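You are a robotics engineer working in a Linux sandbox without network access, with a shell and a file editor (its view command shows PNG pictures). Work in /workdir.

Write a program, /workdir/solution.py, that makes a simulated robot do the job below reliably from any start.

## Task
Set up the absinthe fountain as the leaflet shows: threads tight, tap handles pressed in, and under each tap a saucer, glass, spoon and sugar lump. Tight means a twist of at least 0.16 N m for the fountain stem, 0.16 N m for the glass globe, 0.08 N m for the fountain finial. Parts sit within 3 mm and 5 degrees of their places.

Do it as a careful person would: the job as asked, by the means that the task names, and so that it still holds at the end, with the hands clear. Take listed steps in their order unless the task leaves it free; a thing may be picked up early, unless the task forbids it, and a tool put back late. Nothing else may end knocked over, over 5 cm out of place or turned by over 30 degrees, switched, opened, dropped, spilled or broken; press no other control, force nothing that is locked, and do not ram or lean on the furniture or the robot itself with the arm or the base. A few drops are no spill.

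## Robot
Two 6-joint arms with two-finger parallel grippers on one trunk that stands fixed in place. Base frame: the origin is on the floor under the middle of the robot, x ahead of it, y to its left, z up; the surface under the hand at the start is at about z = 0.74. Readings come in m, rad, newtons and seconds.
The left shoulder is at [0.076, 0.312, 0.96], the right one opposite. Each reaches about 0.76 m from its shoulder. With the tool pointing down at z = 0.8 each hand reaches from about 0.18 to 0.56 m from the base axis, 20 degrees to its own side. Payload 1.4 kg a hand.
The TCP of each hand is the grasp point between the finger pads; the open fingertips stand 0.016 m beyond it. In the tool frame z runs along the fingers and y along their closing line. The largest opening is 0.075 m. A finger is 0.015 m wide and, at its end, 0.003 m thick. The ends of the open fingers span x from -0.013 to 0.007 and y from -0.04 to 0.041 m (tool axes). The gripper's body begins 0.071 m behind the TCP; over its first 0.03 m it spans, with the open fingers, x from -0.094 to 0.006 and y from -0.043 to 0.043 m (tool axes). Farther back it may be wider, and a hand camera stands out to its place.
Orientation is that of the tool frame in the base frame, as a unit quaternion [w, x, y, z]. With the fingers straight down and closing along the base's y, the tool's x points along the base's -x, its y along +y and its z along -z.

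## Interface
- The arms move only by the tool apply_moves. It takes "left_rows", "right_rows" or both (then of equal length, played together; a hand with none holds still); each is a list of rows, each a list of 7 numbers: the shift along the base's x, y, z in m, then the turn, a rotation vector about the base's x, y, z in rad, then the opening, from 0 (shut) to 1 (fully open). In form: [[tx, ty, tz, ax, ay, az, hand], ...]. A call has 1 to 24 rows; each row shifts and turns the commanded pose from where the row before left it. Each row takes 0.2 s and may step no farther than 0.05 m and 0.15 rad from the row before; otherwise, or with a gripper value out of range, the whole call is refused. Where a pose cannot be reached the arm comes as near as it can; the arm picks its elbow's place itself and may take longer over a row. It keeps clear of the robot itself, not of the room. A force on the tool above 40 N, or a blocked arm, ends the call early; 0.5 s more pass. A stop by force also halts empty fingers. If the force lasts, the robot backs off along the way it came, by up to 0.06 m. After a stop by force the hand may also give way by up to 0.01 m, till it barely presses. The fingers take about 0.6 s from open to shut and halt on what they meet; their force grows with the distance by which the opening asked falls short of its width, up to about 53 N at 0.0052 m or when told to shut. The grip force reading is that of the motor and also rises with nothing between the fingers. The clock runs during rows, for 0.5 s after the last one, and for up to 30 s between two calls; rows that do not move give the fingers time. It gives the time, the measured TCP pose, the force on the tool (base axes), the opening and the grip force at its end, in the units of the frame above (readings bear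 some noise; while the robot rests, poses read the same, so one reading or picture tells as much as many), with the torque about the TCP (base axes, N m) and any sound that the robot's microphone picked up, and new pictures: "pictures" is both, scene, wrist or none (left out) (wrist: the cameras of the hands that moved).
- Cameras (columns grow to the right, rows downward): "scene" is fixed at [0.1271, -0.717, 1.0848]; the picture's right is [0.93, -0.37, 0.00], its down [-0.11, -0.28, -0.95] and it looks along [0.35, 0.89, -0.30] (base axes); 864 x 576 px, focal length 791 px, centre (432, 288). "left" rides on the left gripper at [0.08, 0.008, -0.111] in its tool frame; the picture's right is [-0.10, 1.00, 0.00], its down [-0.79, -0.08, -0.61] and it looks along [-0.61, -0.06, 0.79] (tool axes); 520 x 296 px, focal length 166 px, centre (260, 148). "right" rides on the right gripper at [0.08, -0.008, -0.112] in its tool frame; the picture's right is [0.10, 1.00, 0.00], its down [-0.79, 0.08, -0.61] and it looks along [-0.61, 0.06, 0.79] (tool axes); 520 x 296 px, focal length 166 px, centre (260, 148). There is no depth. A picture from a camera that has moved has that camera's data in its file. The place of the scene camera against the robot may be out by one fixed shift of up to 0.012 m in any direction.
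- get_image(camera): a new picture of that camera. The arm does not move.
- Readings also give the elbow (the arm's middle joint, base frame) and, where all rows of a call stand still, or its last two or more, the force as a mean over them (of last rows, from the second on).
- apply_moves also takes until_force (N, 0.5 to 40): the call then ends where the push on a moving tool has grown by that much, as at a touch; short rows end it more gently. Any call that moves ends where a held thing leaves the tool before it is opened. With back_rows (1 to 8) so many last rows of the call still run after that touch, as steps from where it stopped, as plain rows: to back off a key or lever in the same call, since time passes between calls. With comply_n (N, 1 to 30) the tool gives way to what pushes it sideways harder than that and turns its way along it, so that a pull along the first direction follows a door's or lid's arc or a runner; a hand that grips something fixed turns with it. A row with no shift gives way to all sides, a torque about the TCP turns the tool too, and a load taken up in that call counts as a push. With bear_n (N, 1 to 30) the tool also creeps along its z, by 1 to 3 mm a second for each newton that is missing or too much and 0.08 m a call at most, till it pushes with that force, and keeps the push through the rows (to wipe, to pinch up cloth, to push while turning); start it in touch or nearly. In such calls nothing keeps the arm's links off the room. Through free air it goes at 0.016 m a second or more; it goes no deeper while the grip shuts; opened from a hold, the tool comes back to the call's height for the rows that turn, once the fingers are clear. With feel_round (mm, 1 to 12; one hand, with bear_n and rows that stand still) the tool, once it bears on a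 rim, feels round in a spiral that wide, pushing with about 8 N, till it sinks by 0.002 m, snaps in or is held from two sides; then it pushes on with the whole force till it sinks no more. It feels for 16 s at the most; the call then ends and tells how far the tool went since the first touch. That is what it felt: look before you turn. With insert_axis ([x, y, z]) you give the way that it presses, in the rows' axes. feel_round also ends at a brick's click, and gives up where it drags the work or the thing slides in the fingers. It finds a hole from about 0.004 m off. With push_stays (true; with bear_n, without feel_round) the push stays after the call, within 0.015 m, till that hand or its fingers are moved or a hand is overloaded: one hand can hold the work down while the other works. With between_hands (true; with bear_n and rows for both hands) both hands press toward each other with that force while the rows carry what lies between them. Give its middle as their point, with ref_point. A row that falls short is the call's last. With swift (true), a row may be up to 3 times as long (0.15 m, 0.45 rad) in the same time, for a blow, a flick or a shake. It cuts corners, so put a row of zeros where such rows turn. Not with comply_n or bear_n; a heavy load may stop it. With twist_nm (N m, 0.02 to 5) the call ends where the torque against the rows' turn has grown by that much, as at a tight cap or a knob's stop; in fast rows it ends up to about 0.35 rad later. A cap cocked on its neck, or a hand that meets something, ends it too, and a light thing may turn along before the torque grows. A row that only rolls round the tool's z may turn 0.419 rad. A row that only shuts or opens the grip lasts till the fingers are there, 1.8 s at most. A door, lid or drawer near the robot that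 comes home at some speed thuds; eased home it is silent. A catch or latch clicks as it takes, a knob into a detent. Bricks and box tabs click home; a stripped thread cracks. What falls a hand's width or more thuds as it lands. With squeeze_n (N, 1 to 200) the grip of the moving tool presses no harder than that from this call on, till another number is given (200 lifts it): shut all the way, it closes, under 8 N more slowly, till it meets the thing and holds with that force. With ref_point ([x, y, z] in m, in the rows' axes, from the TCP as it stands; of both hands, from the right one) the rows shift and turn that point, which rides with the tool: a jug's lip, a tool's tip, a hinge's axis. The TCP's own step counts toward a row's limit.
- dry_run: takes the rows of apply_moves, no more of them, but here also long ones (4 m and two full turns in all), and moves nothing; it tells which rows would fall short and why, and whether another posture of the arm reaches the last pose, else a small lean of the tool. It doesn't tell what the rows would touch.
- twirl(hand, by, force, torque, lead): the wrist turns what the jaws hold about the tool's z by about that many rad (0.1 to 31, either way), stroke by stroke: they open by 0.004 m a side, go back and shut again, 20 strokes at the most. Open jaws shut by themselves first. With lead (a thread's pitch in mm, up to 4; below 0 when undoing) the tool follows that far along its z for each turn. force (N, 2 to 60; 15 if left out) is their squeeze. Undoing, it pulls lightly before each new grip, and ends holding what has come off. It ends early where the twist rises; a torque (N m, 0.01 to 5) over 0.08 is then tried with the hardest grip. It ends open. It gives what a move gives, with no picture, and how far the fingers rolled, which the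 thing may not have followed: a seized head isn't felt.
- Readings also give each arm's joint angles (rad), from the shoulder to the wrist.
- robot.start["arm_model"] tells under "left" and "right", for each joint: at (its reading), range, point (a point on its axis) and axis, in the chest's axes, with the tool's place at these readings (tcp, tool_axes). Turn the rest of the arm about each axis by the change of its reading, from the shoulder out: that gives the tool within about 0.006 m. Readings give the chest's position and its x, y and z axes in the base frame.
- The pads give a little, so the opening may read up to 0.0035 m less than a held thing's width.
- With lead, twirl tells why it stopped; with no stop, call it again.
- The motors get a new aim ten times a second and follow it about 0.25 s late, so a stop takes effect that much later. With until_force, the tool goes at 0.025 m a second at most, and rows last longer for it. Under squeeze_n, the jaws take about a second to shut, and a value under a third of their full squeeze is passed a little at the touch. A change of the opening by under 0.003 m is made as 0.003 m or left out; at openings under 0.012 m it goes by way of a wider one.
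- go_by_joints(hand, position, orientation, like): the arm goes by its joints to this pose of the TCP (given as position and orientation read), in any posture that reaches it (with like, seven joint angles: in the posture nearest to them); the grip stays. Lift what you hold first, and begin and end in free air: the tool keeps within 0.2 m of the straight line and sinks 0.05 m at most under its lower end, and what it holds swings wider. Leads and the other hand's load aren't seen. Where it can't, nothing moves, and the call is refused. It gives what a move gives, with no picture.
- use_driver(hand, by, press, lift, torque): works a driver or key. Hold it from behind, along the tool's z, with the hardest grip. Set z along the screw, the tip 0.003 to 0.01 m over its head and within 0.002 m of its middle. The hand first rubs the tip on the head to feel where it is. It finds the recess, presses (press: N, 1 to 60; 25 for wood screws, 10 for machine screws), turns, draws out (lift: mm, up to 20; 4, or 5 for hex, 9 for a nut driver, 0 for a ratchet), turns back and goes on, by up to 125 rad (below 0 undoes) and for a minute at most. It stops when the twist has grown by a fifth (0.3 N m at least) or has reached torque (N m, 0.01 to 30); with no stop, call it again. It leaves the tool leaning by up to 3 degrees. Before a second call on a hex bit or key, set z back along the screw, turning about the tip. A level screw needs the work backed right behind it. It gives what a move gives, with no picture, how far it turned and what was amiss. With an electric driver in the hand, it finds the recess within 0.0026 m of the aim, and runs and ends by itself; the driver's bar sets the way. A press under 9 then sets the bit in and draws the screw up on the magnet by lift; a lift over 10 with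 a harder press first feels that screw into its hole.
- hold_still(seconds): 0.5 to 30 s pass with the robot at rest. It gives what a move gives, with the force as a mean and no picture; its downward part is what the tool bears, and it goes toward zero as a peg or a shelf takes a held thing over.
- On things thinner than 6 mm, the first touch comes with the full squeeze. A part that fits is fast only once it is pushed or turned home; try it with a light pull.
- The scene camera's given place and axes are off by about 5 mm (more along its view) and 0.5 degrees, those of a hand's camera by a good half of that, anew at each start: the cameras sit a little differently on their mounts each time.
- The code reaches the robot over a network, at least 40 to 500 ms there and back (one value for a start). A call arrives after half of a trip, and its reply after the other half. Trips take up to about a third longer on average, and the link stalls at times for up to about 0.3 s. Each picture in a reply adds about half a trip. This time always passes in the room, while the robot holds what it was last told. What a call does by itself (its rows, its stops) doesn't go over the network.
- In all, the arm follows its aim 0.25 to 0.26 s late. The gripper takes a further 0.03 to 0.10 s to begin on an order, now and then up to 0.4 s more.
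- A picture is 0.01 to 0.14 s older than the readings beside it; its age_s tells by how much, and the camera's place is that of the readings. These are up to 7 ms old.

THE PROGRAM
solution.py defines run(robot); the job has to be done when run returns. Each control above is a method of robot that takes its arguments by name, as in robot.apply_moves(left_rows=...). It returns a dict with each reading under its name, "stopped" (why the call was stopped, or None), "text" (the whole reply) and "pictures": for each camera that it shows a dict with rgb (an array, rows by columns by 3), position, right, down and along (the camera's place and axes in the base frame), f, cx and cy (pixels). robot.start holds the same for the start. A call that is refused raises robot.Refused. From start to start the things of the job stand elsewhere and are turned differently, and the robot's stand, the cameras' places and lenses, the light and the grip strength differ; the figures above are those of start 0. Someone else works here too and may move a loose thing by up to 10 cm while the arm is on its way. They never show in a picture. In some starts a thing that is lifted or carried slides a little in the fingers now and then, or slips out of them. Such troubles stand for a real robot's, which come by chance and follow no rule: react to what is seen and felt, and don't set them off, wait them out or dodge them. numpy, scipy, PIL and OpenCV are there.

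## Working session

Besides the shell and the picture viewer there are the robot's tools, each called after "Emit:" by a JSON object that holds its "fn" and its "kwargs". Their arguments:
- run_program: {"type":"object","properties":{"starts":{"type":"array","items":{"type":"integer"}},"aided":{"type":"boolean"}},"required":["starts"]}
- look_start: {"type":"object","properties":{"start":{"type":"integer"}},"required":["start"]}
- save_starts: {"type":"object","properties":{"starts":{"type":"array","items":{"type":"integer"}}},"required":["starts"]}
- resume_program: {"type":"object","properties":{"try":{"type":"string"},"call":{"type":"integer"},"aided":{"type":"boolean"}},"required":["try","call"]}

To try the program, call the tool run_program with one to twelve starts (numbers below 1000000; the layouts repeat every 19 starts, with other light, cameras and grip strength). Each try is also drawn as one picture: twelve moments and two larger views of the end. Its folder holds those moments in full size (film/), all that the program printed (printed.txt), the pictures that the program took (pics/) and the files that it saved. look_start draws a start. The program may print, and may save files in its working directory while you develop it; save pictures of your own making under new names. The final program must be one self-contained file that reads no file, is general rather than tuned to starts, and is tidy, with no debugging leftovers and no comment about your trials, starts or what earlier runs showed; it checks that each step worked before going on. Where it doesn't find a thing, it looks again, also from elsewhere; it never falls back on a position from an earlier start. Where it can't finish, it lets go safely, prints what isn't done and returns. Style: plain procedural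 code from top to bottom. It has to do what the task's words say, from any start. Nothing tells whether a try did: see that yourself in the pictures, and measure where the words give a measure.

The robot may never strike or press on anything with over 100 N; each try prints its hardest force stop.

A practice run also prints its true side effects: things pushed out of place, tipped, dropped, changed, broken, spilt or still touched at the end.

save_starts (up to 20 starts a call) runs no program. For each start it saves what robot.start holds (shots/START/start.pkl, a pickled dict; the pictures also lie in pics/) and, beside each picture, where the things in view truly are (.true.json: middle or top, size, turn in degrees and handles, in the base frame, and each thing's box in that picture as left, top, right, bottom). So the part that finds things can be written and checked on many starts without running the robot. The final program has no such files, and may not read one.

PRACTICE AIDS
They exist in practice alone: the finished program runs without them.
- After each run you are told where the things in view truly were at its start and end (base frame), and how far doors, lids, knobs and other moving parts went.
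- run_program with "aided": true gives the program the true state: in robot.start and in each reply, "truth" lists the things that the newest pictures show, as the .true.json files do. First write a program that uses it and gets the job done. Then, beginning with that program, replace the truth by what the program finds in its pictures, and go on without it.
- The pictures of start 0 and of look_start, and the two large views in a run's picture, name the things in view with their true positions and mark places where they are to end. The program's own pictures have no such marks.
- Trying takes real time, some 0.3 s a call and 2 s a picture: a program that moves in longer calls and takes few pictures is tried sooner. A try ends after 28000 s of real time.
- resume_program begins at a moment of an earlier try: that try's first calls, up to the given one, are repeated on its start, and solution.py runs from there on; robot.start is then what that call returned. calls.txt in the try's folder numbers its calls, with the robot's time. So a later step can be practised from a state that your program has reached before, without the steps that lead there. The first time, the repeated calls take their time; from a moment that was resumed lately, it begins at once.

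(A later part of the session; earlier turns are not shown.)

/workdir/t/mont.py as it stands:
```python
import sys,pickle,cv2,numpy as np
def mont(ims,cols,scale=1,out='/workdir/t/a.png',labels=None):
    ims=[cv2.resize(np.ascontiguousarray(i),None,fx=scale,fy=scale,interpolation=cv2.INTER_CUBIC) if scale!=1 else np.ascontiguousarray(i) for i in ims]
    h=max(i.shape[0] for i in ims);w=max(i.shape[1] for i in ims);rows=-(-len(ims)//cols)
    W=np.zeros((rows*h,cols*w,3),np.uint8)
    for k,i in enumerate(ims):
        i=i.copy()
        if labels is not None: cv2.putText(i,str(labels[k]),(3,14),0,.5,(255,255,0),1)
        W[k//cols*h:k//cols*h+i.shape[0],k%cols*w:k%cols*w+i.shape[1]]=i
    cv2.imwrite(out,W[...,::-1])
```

```bash
cd /workdir; cat src/sight.py src/plan.py src/survey.py; cat t/dev.py t/mk.py
```

```text
def ramp(x, low, high):
    return np.clip((x - low) / (high - low), 0, 1)


def lookup(image, pixels):
    pixels = np.float32(pixels)
    return cv2.remap(image, pixels[..., 0], pixels[..., 1], cv2.INTER_LINEAR, borderMode=cv2.BORDER_REPLICATE)


def tints(view, rgb):
    """Warmth and yellow-green of colours, whatever their brightness and the camera's cast."""
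    rgb = rgb * view.balance
    total = rgb.sum(-1) + 30
    return (rgb[..., 0] - rgb[..., 2]) / total, (rgb[..., 1] - (rgb[..., 0] + rgb[..., 2]) / 2) / total, total / 3 - 10


def likeness(view, rgb, material):
    """How well colours suit a material, from 0 to 1."""
    warm, green, light = tints(view, rgb)
    if material == GOLD:
        return np.maximum(ramp(warm, 0.08, 0.2) * ramp(green, -0.002, 0.025), ramp(light, 190, 220) * ramp(green, 0.008, 0.025))
    if material == WOOD:
        return ramp(warm, 0.07, 0.14) * ramp(green, 0.025, 0.005) * ramp(green, -0.1, -0.06)
    if material == RED:
        return ramp(green, -0.06, -0.12) * ramp(warm, 0.08, 0.18)
    if material == BLUE:
        return ramp(warm, -0.08, -0.18)
    if material == BLACK:
        return ramp(light, 0.8 * view.level, 0.5 * view.level)
    return ramp(light, 1.2 * view.level, 1.8 * view.level) * ramp(np.abs(warm), 0.14, 0.08)


def prepare(view):
    """Measures a picture's colour cast, the brightness of its greys and its grain."""
    rgb = np.float32(view.rgb[::3, ::3]).reshape(-1, 3)
    light = rgb.mean(1)
    grey = rgb[(np.ptp(rgb, axis=1) < 0.35 * light) & (light > 25) & (light < 235)]
    ratio = np.median(grey / grey.mean(1, keepdims=True), 0) if len(grey) > 100 else np.ones(3)
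    view.balance = np.float32(1 / ratio)
    view.level = float(np.clip(np.percentile(light, 45), 45, 110))
    view.grain = float(np.median(np.abs(np.diff(np.float32(view.rgb[::4, :, 1]), 2, axis=1)))) / 1.65 + 0.5


def place_in(view, thing):
    return thing.pose if thing.hand is None else view.tools[thing.hand] @ thing.in_hand


def hidden(view, points, skip=()):
    """Which points lie behind the hands, the arms or the known things."""
    eye = view.pose[:3, 3]
    result = np.zeros(len(points), bool)
    if not len(points):
        return result
    centre = points.mean(0)
    spread, way = norm(points - centre, axis=1).max(), centre - eye
    screens = [(t.shape, place_in(view, t), 0.0006) for t in S.things.values() if t.name not in skip and t.since <= view.time]
    for hand in HANDS:
        screens += [(form, view.tools[hand] @ place, -0.0008) for form, place in hand_parts(view.gaps[hand])]
    for form, place, slack in screens:
        middle = carry(place, form.centre) - eye
        if norm(middle - np.clip(middle @ way / (way @ way), 0, 1) * way) < form.size + spread:
            result |= blocked(form, place, points, eye, slack)
    balls = view.arm[:, :3] - eye
    rays = points - eye
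    nearest = np.clip(rays @ balls.T / (rays ** 2).sum(1)[:, None], 0, 1)
    return result | (norm(nearest[..., None] * rays[:, None] - balls, axis=-1) < view.arm[:, 3]).any(1)


def in_picture(view, pixels, depth, border=3):
    return (depth > 0.02) & (pixels > border).all(-1) & (pixels < np.array(view.rgb.shape[1::-1]) - 1 - border).all(-1)


def edges_in(view, form, place, skip=(), most=260):
    """The edges of a shape that a picture should show."""
    points, normals, materials, outline = contour(form, place, view.pose[:3, 3])
    pixels, depth = project(view, points)
    kept = np.nonzero(in_picture(view, pixels, depth))[0]
    spacing = 1.6
    kept = kept[thinned(pixels[kept], spacing)]
    if len(kept) > 1.5 * most:
        kept = kept[thinned(pixels[kept], spacing * len(kept) / most / 1.2)]
    kept = kept[~blocked(form, place, points[kept], view.pose[:3, 3])]
    kept = kept[~hidden(view, points[kept], skip)]
    across = unit((normals[kept] @ view.pose[:3, :3])[:, :2])
    return Bag(points=points[kept], normals=normals[kept], pixels=pixels[kept], depth=depth[kept], across=across,
               materials=materials[kept], outline=outline[kept])


def edge_profiles(view, edges, reach):
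    """How strongly the picture shows each edge at offsets across it, in half pixels from -reach to reach."""
    offsets = np.arange(-2 * reach - 3, 2 * reach + 4) / 2
    line = edges.pixels[:, None] + offsets[:, None] * edges.across[:, None]
    along = edges.across[:, None, ::-1] * (0.9, -0.9)
    image = np.float32(view.rgb)
    left, middle, right = (lookup(image, line + k * along) for k in (-1, 0, 1))
    colours = (left + middle + right) / 3
    step = colours[:, 4:-2] - colours[:, 2:-4]
    change = np.sqrt((step ** 2).mean(-1) + 2 * step.var(-1))
    sideways = np.sqrt(((right - left)[:, 3:-3] ** 2).mean(-1)) / 1.8
    floor = 1.0 * view.grain + 0.045 * (colours[:, 3:-3].mean(-1) + 20)
    strength = change ** 2 / (change ** 2 + floor ** 2 + 2 * sideways ** 2)
    cue = np.full(strength.shape, 0.3)
    for material in (GOLD, WOOD, RED, BLUE, WHITE):
        rows = (edges.materials == material) & edges.outline
        if rows.any():
            like = likeness(view, colours[rows], material)
            cue[rows] = np.clip(like[:, :-6] - like[:, 6:], -0.4, 1)
    return strength * (0.45 + 0.55 * cue), change


def peaks_of(strength, change):
    """Keeps the strengths only where the change is at its steepest, and tells the offsets of those places."""
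    before, here, after = change[:, :-2], change[:, 1:-1], change[:, 2:]
    shift = np.clip((after - before) / np.maximum(2 * (2 * here - before - after), 1e-6), -0.5, 0.5)
    offsets = (np.arange(here.shape[1]) - (here.shape[1] - 1) / 2 + shift) / 2
    return strength[:, 1:-1] * ((here >= before) & (here > after)) * np.sqrt(np.sqrt(here / (here.max(1, keepdims=True) + 1e-6))), offsets


def edge_slopes(view, edges, place):
    """Pixels that each edge moves across itself for a turn about, and a shift along, the shape's own axes."""
    R = view.pose[:3, :3]
    pull = np.c_[edges.across, -((edges.pixels - view.centre) / view.f * edges.across).sum(1)] @ R.T * (view.f / edges.depth)[:, None]
    return np.c_[np.cross(edges.points - place[:3, 3], pull) @ place[:3, :3], pull @ place[:3, :3]]


def fit(form, start, views, spread, skip=(), hand=None, ranges=(0.004, 0.002, 0.001, 0.0005, 0.0003)):
    """Fits a shape's place to the edges in pictures.

    The place is in the base frame, or in a hand's tool frame. Spread is the covariance of the start,
    as a turn and a shift in the shape's own axes.
    """
    place, prior = start.copy(), np.linalg.inv(spread)
    for width in ranges:
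        moved = inv(start) @ place
        H, g = prior.copy(), -prior @ np.r_[rotvec(moved[:3, :3]), moved[:3, 3]]
        support, counts = [], []
        for view in views:
            seen = place if hand is None else view.tools[hand] @ place
            edges = edges_in(view, form, seen, skip)
            counts.append(len(edges.points))
            support.append(0.0)
            if len(edges.points) < 8:
                continue
            scale = view.f / np.median(edges.depth)
            sigma = np.hypot(width * scale, 0.7)
            strength, offsets = peaks_of(*edge_profiles(view, edges, int(min(2.2 * sigma + 2, 24))))
            weights = strength * np.exp(-0.5 * (offsets / sigma) ** 2)
            best = np.arange(len(weights)), weights.argmax(1)
            weight, miss = weights[best] ** 2 / (weights.sum(1) + 0.05), offsets[best]
            support[-1] = (strength * np.exp(-0.5 * (offsets / np.hypot(0.8, 0.0005 * scale)) ** 2)).max(1).mean()
            J = np.c_[edge_slopes(view, edges, seen), edges.across]
            weight = weight / (0.3 + 0.15 * sigma + 0.0002 * scale) ** 2 / max(3, len(weight) / 25)
            shaky = 0.15 if hand == view.hand else np.hypot(0.3, 0.0005 * scale)
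            A, b = J.T @ (J * weight[:, None]) + np.diag([0] * 6 + [shaky ** -2] * 2), J.T @ (weight * miss)
            share = A[:6, 6:] @ np.linalg.inv(A[6:, 6:])
            H, g = H + A[:6, :6] - share @ A[6:, :6], g + b[:6] - share @ b[6:]
        step = np.linalg.solve(H, g)
        place = place @ pose(rot(step[:3]), step[3:])
    support, counts = np.array(support), np.array(counts)
    weights = np.sqrt(np.minimum(counts, 100)) * (counts >= 8)
    return Bag(place=place, spread=np.linalg.inv(H), support=float(support @ weights / (weights.sum() + 1e-9)), each=support, counts=counts)


def doubt(place, shift, lift, tilt, turn, up=EZ):
    """A covariance in a shape's own axes, from spreads (m, rad) across and about the upright."""
    axis = place[:3, :3].T @ up
    along = np.outer(axis, axis)
    result = np.zeros((6, 6))
    result[:3, :3] = turn ** 2 * along + tilt ** 2 * (np.eye(3) - along)
    result[3:, 3:] = lift ** 2 * along + shift ** 2 * (np.eye(3) - along)
    return result
FINGER_LAYERS = [(14.5, -9, 3), (10.5, -12, 4), (6, -16, 5), (0.5, -21, 6.5), (-6, -27, 8.5), (-14, -35, 11),
                 (-24, -44, 14), (-36, -58, 18), (-53, -94, 24)]
FINGER_BALLS = np.array([(x, thick / 2, z, thick / 2) for z, back, thick in FINGER_LAYERS
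                         for x in np.linspace(6 - thick / 2, back + thick / 2, 5 if z > -50 else 6)]) / 1000
PALM_BALLS = np.array([(x, y, -81, 15) for x in (-9, -32, -56, -79) for y in (-32, -11, 11, 32)]
                      + [(-44, 0, z, 32) for z in (-110, -135, -160)] + [(-82, 0, -105, 16)]
                      + [(x, 0, -120, 8) for x in (0, 20, 40, 60)]) / 1000
ARM_BALLS = [(1, [(0, 0, z, 0.045) for z in (0.08, 0.14, 0.2)] + [(0, 0, UPPER, 0.058)]),
             (2, [(x, 0, FORE_Z, 0.043) for x in (0.05, 0.1, 0.15, 0.2)] + [(FORE_X, 0, FORE_Z, 0.047)]),
             (3, [(0.035, 0, 0.02, 0.04), (WRIST, 0, 0.055, 0.04), (WRIST, 0, 0.005, 0.04)])]
ARM_COUNT = sum(len(balls) for _, balls in ARM_BALLS)


def hand_balls(hand, opening):
    """Balls (x, y, z, radius) that fill the gripper and its camera, in the tool frame."""
    finger = FINGER_BALLS + (0, opening / 2, 0, 0)
    return np.concatenate([finger, finger * (1, -1, 1, 1), PALM_BALLS, [(0.088, 0.008 * SIDE[hand], -0.121, 0.021)]])


def arm_balls(hand, q, opening):
    frames = links(hand, q)
    groups = [(k, np.array(balls)) for k, balls in ARM_BALLS] + [(5, hand_balls(hand, opening))]
    return np.concatenate([carry(frames[k], b[:, :3]) for k, b in groups], -2), np.concatenate([b[:, 3] for _, b in groups])


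def other(hand):
    return HANDS[hand == "left"]


def world_pose(thing):
    return thing.pose if thing.hand is None else tool(thing.hand) @ thing.in_hand


def room_for(points, radii, skip=(), cap=0.04):
    """Least distance from each row of balls to the things in the room."""
    flat = points.reshape(-1, 3)
    least = np.full(len(flat), np.inf)
    for name, thing in S.things.items():
        if name not in skip:
            least = np.minimum(least, distance_to(thing.shape, thing.pose, flat, cap + radii.max()))
    return np.minimum((least.reshape(points.shape[:-1]) - radii).min(-1), cap)


def room_between(points, radii, others, other_radii, cap=0.04):
    flat = points.reshape(-1, 3)
    least = np.full(len(flat), np.inf)
    near = np.nonzero(((flat > others.min(0) - 0.15) & (flat < others.max(0) + 0.15)).all(1))[0]
    for part in np.array_split(near, len(near) // 8000 + 1):
        square = (flat[part] ** 2).sum(1)[:, None] + (others ** 2).sum(1) - 2 * flat[part] @ others.T
        least[part] = (np.sqrt(np.maximum(square, 0)) - other_radii).min(1)
    return np.minimum((least.reshape(points.shape[:-1]) - radii).min(-1), cap)


def clearance(hand, q, opening=None, skip=(), load=True, partner=True):
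    """Room left round an arm and what it holds, for each row of true joint angles."""
    q, held = np.atleast_2d(q), S.held[hand]
    points, radii = arm_balls(hand, q, S.gap[hand] if opening is None else opening)
    skip = tuple(skip) + ((held.name,) if held else ())
    result = room_for(points, radii, skip)
    own = points[:, ARM_COUNT:]
    base = np.array([0.06, 0.3 * SIDE[hand]])
    result = np.minimum(result, (np.linalg.norm(own[..., :2] - base, axis=-1) - radii[ARM_COUNT:] - 0.05).min(1))
    result = np.minimum(result, (own[..., 0] - radii[ARM_COUNT:] - np.where(own[..., 2] < 0.87, 0.14, 0.09)).min(1))
    cargo = carry(fk(hand, q) @ held.in_hand, held.shape.skin) if held and load else None
    if cargo is not None:
        result = np.minimum(result, room_for(cargo, np.zeros(1), skip))
        result = np.minimum(result, cargo[..., 0].min(1) - 0.14)
    if partner:
        others = arm_balls(other(hand), joints(other(hand)), S.gap[other(hand)])
        result = np.minimum(result, room_between(points, radii, *others))
        if cargo is not None:
            result = np.minimum(result, room_between(cargo[:, ::3], 0.002, *others))
    return result


def limit_room(hand, q):
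    """How far (rad) the motors stay inside their limits for true joint angles."""
    read = q - S.offset[hand]
    return np.minimum(read - Q_LOW, Q_HIGH - read).min(-1)


def solve(hand, T):
    """True joint angles for true tool poses, with the room that the limits leave (below 0: out of reach)."""
    q, inside = ik(hand, T)
    stretch = np.where(inside < np.minimum(q - Q_LOW, Q_HIGH - q).min(-1), inside, 1.0)
    return q, np.minimum(limit_room(hand, q) - 0.03, np.minimum(stretch, q[..., 2] - 0.36))


def between(a, b, step=0.012):
    count = int(np.abs(b - a) @ [0.55, 0.6, 0.45, 0.28, 0.2, 0.13] / step) + 2
    return np.linspace(a, b, count)


def route(hand, goal, margin=0.02, skip=()):
    """A path of joint angles from where the arm is to the goal that keeps clear of everything known."""
    start = joints(hand)
    ends = fk(hand, np.array([start, goal]))[:, :3, 3]
    tight = np.minimum(clearance(hand, [start, goal], skip=skip) - 0.002, margin)

    def free(a, b):
        line = between(a, b)
        for q in (line[len(line) // 8::4], line):
            away = np.linalg.norm(fk(hand, q)[:, None, :3, 3] - ends, axis=-1) + 0.05 * np.abs(q[:, None] - [start, goal]).max(-1)
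            if (clearance(hand, q, skip=skip) < np.minimum((tight + 0.15 * away).min(1), margin)).any():
                return False
        return True

    if free(start, goal):
        return np.array([goal])
    trees = [[(start, None)], [(goal, None)]]
    for turn in range(400):
        grown, facing = trees[turn % 2], trees[1 - turn % 2]
        seed = grown[rng.integers(len(grown))][0] if turn % 4 < 2 or turn < 12 else (start + goal) / 2
        T = fk(hand, seed)
        scatter = rng.choice([0.3, 1.0, 2.0])
        shift = rng.normal(size=3) * 0.03 * scatter + rng.uniform(0, 0.1) * EZ - rng.uniform(0, 0.08) * T[:3, 2]
        q, inside = solve(hand, pose(rot(rng.normal(size=3) * 0.15 * scatter) @ T[:3, :3], T[:3, 3] + shift))
        if inside < 0 or clearance(hand, q, skip=skip)[0] < min(tight.min() + 0.003, margin):
            continue
        k = int(np.argmin([len(between(node, q)) for node, _ in grown]))
        if not free(grown[k][0], q):
            continue
        grown.append((q, grown[k]))
        for link in sorted(facing, key=lambda node: len(between(node[0], q)))[:2]:
            if free(q, link[0]):
                halves = [[], []]
                for half, node in zip(halves, (grown[-1], link) if turn % 2 == 0 else (link, grown[-1])):
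                    while node:
                        half.append(node[0])
                        node = node[1]
                path = halves[0][::-1] + halves[1]
                for i in range(len(path) - 2, 0, -1):
                    if free(path[i - 1], path[i + 1]):
                        del path[i]
                return np.array(path[1:])
    raise Trouble(f"no clear way for the {hand} arm")


def travel(hand, goal, speed=1.0, margin=0.02, skip=()):
    """Moves by a clear route to true joint angles."""
    stopped = follow(hand, route(hand, goal, margin, skip), speed)
    note_load(hand)
    if stopped and np.linalg.norm(tool(hand)[:3, 3] - fk(hand, goal)[:3, 3]) > 0.02:
        raise Trouble(f"the {hand} arm was held up: {stopped}")


def note_load(hand):
    if S.held[hand]:
        S.held[hand].pose = tool(hand) @ S.held[hand].in_hand


def add_thing(name, form, place):
    S.things[name] = Bag(name=name, shape=form, pose=place, hand=None, in_hand=None, since=0.0, mass=getattr(form, "mass", 0.0))
    return S.things[name]


def set_gap(hand, opening, **options):
    send(hand, aimed(hand), opening, **options)


def hand_mask(view):
    """Where the hand hides the room in its own camera's picture."""
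    mask = np.zeros(view.rgb.shape[:2], np.uint8)
    balls = hand_balls(view.hand, view.gap)[:-5]
    pixels, depth = project(view, carry(view.tool, balls[:, :3]))
    for (u, v), d, r in zip(pixels, depth, balls[:, 3]):
        cv2.circle(mask, (int(u), int(v)), int((r + 0.003) / d * view.f * 1.1), 1, -1)
    return mask > 0
TABLE_Z = 0.74
SURVEY = {
    "left": [(0.32, 0.40, 0.93, 10, 100, 10), (0.34, 0.50, 0.95, -50, 90, -40), (0.42, 0.61, 0.95, -30, 50, -30),
             (0.40, 0.68, 0.94, 30, 70, 20), (0.45, 0.58, 0.94, 40, 60, -20), (0.32, 0.58, 1.15, 10, 50, 60),
             (0.38, 0.56, 0.93, -10, 40, -10), (0.30, 0.49, 0.93, -10, 55, -70), (0.45, 0.30, 0.93, 30, 45, -40),
             (0.45, 0.33, 0.93, -60, 90, 50), (0.45, 0.11, 0.93, -60, 45, 20), (0.35, 0.11, 0.93, 0, 65, -10),
             (0.35, 0.19, 1.15, 0, 50, 50), (0.36, 0.15, 0.93, 40, 35, 70), (0.42, 0.10, 0.93, -60, 90, -50)],
    "right": [(0.34, -0.35, 0.95, 90, 85, 60), (0.40, -0.38, 0.93, 60, 40, 20), (0.45, -0.28, 0.93, 70, 95, -50),
              (0.41, -0.01, 1.15, 50, 55, -100), (0.39, 0.11, 0.93, 60, 75, -70), (0.43, 0.15, 1.05, 20, 35, -50),
              (0.38, 0.10, 0.93, 60, 40, -100), (0.40, -0.02, 0.93, 40, 70, 20), (0.29, 0.01, 0.95, -40, 90, -30),
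              (0.37, 0.11, 0.93, 50, 75, 50), (0.36, -0.03, 0.95, 10, 45, 70), (0.40, -0.20, 0.93, 50, 40, 60),
              (0.46, -0.10, 0.93, 0, 62, 0), (0.46, -0.26, 0.93, 0, 62, 0), (0.33, -0.22, 0.93, 0, 85, 0)]}


def rest_joints(hand):
    return solve(hand, pose(aim(rad(35) * SIDE[hand], rad(75)), (0.27, 0.47 * SIDE[hand], 1.03)))[0]


def park(hand):
    if np.abs(joints(hand) - rest_joints(hand)).max() > 0.1:
        travel(hand, rest_joints(hand))


def begin(robot):
    S.robot, S.now, S.things, S.views = robot, robot.start, {}, []
    for hand in HANDS:
        S.offset[hand], S.flex[hand], S.mount[hand] = np.zeros(6), USUAL_FLEX.copy(), nominal_mount(hand)
        S.held[hand], S.gap[hand], S.aim[hand] = None, gap(hand), fk(hand, read_joints(hand))
    add_thing("table", shape(block((150, -1500, 0), (1500, 1500, 1000 * TABLE_Z), GREY)), np.eye(4))
    add_thing("unknown", shape(block((200, -1500, 700), (1500, 1500, 885), GREY), block((560, -1500, 700), (1500, 1500, 1020), GREY)), np.eye(4))


def survey():
    """Looks over the table from many sides and calibrates both arms from those pictures."""
    park("right")
    for hand in HANDS:
        for k, (x, y, z, *angles) in enumerate(SURVEY[hand]):
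            S.gap[hand] = MAX_GAP * (k % 2)
            travel(hand, solve(hand, pose(aim(*rad(angles)), (x, y, z)))[0], 1.05, 0.012)
            send(hand, [aimed(hand)] * 2)
            S.views.append(snap(hand))
            describe(S.views[-1])
        park(hand)
    S.pairs = match_views(S.views)
    S.pairs = S.pairs[calibrate(S.views, S.pairs)]
import os
os.environ['OPENBLAS_NUM_THREADS']='1'
import sys,pickle,time,glob,json
sys.path.insert(0,'/workdir/t')
for _m in open('/workdir/src/ORDER').read().split():
    exec(compile(open(f'/workdir/src/{_m}.py').read(),f'/workdir/src/{_m}.py','exec'))
from mont import mont
np.set_printoptions(precision=3,suppress=True,linewidth=200)
def reset():
    for h in HANDS: S.offset[h]=np.zeros(6);S.flex[h]=USUAL_FLEX.copy();S.mount[h]=nominal_mount(h);S.held[h]=None
def truth(start):
    out={}
    for c in ['scene','left','right']:
        for t in json.load(open(f'/workdir/shots/{start%19}/pics/000_{c}.true.json'))['things']:
            out[(t['name'],tuple(t['centre']))]=t
    return list(out.values())
def load(start,run='006'):
    d=pickle.load(open(f'/workdir/runs/{run}_start{start}/survey.pkl','rb'))
    S.offset,S.flex,S.mount,S.views,S.now,S.aim,S.gap=d['offset'],d['flex'],d['mount'],d['views'],d['now'],d['aim'],d['gap']
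    S.held={h:None for h in HANDS};S.things={};S.calibration=d['cal'];S.pairs=d['pairs']
    return d
def cloud():
    P=S.pairs;V=S.views
    first=np.cumsum([0]+[len(v.spots) for v in V[:30]]);spots=np.concatenate([v.spots for v in V[:30]]);T=np.array([v.pose for v in V])
    a=np.einsum('nij,nj->ni',T[P[:,0],:3,:3],spots[first[P[:,0]]+P[:,1]]);b=np.einsum('nij,nj->ni',T[P[:,2],:3,:3],spots[first[P[:,2]]+P[:,3]])
    ca,cb=T[P[:,0],:3,3],T[P[:,2],:3,3];n=np.cross(a,b);nn=(n*n).sum(1)
    ta=(np.cross(cb-ca,b)*n).sum(1)/nn;tb=(np.cross(cb-ca,a)*n).sum(1)/nn
    ok=(nn>0.3**2)&(ta>0.05)&(tb>0.05)&(ta<.6)&(tb<.6)
    return ((ca+a*ta[:,None]+cb+b*tb[:,None])/2)[ok]
def rectify(v,T,xs,ys):
    G=np.stack([*np.meshgrid(xs,ys),np.zeros((len(ys),len(xs)))],-1)
    u,d=project(v,G@T[:3,:3].T+T[:3,3]);u=np.float32(u);u[d<.02]=-99
    return cv2.remap(v.rgb,u[...,0],u[...,1],cv2.INTER_CUBIC),cv2.remap(np.uint8(~hand_mask(v)),u[...,0],u[...,1],cv2.INTER_NEAREST)>0,d
def ortho(views,T,xs,ys):
    A=[]
    for v in views:
        im,ok,d=rectify(v,T,xs,ys);A.append(np.where((ok&(d<.5))[...,None],np.float32(im),np.nan))
    import warnings;warnings.simplefilter('ignore')
    return np.uint8(np.nan_to_num(np.nanmedian(A,0)))
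def grid(im,xs,ys,step,every=1):
    im=np.ascontiguousarray(im);ov=im.copy()
    for ax,vals in enumerate((xs,ys)):
        for k in range(int(np.ceil(min(vals)/step)),int(np.floor(max(vals)/step))+1):
            p=int(round((k*step-vals[0])/(vals[1]-vals[0])))
            cv2.line(ov,*([(p,0),(p,9999)] if ax==0 else [(0,p),(9999,p)]),(0,255,255) if k%every==0 else (0,140,140),1)
            if k%every==0: cv2.putText(im,'%g'%round(k*step*1000),(p+2,10) if ax==0 else (0,p-2),0,.38,(255,255,0),1);cv2.putText(ov,'%g'%round(k*step*1000),(p+2,10) if ax==0 else (0,p-2),0,.38,(255,255,0),1)
    return cv2.addWeighted(im,.7,ov,.3,0)
def close():
    load(0);return pickle.load(open('/workdir/runs/007_start0/close.pkl','rb'))
def facing(v,X,up=EZ):
    z=unit(X-v.pose[:3,3]);x=unit(np.cross(z,up));return pose(np.stack([x,np.cross(z,x),z],1),X)
def upgrade(V):
    for v in V:
        if hasattr(v,'tools'): continue
        P=v.pose.copy();T=v.tool.copy();q=v.q.copy()
        v.time=1.0;v.gaps={v.hand:v.gap,other(v.hand):.075};v.facing=rest_joints(other(v.hand))-S.offset[other(v.hand)];v.facing_torque=np.zeros(6)
        place_view(v);v.pose,v.tool,v.q=P,T,q;v.tools[v.hand]=T;prepare(v)
    return V
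def overlay(v,items,X,r,size=380,aspect=.76,up=EZ,skip=()):
    T=facing(v,X,up);xs=np.linspace(-r,r,size);k=int(size*(1-aspect)/2);ys=xs[k:size-k];im=rectify(v,T,xs,ys)[0];eye=v.pose[:3,3]
    for form,place in items:
        e=edges_in(v,form,place,skip,most=600);d=e.points-eye;P=eye+d*(((X-eye)@T[:3,2])/(d@T[:3,2]))[:,None];L=carry(inv(T),P)
        for (x,y,_),o in zip(L,e.outline): cv2.circle(im,(int((x-xs[0])/(xs[1]-xs[0])*16),int((y-ys[0])/(xs[1]-xs[0])*16)),12,(0,255,0) if o else (255,0,255),-1,cv2.LINE_AA,4)
    return im
import sys
parts=["import os\nos.environ['OPENBLAS_NUM_THREADS']='1'\n"]+[open(f'/workdir/src/{m}.py').read().strip('\n') for m in open('/workdir/src/ORDER').read().split()]
parts+=[open('/workdir/t/'+f).read() for f in sys.argv[1:]]
open('/workdir/solution.py','w').write('\n\n\n'.join(parts)+'\n')
```

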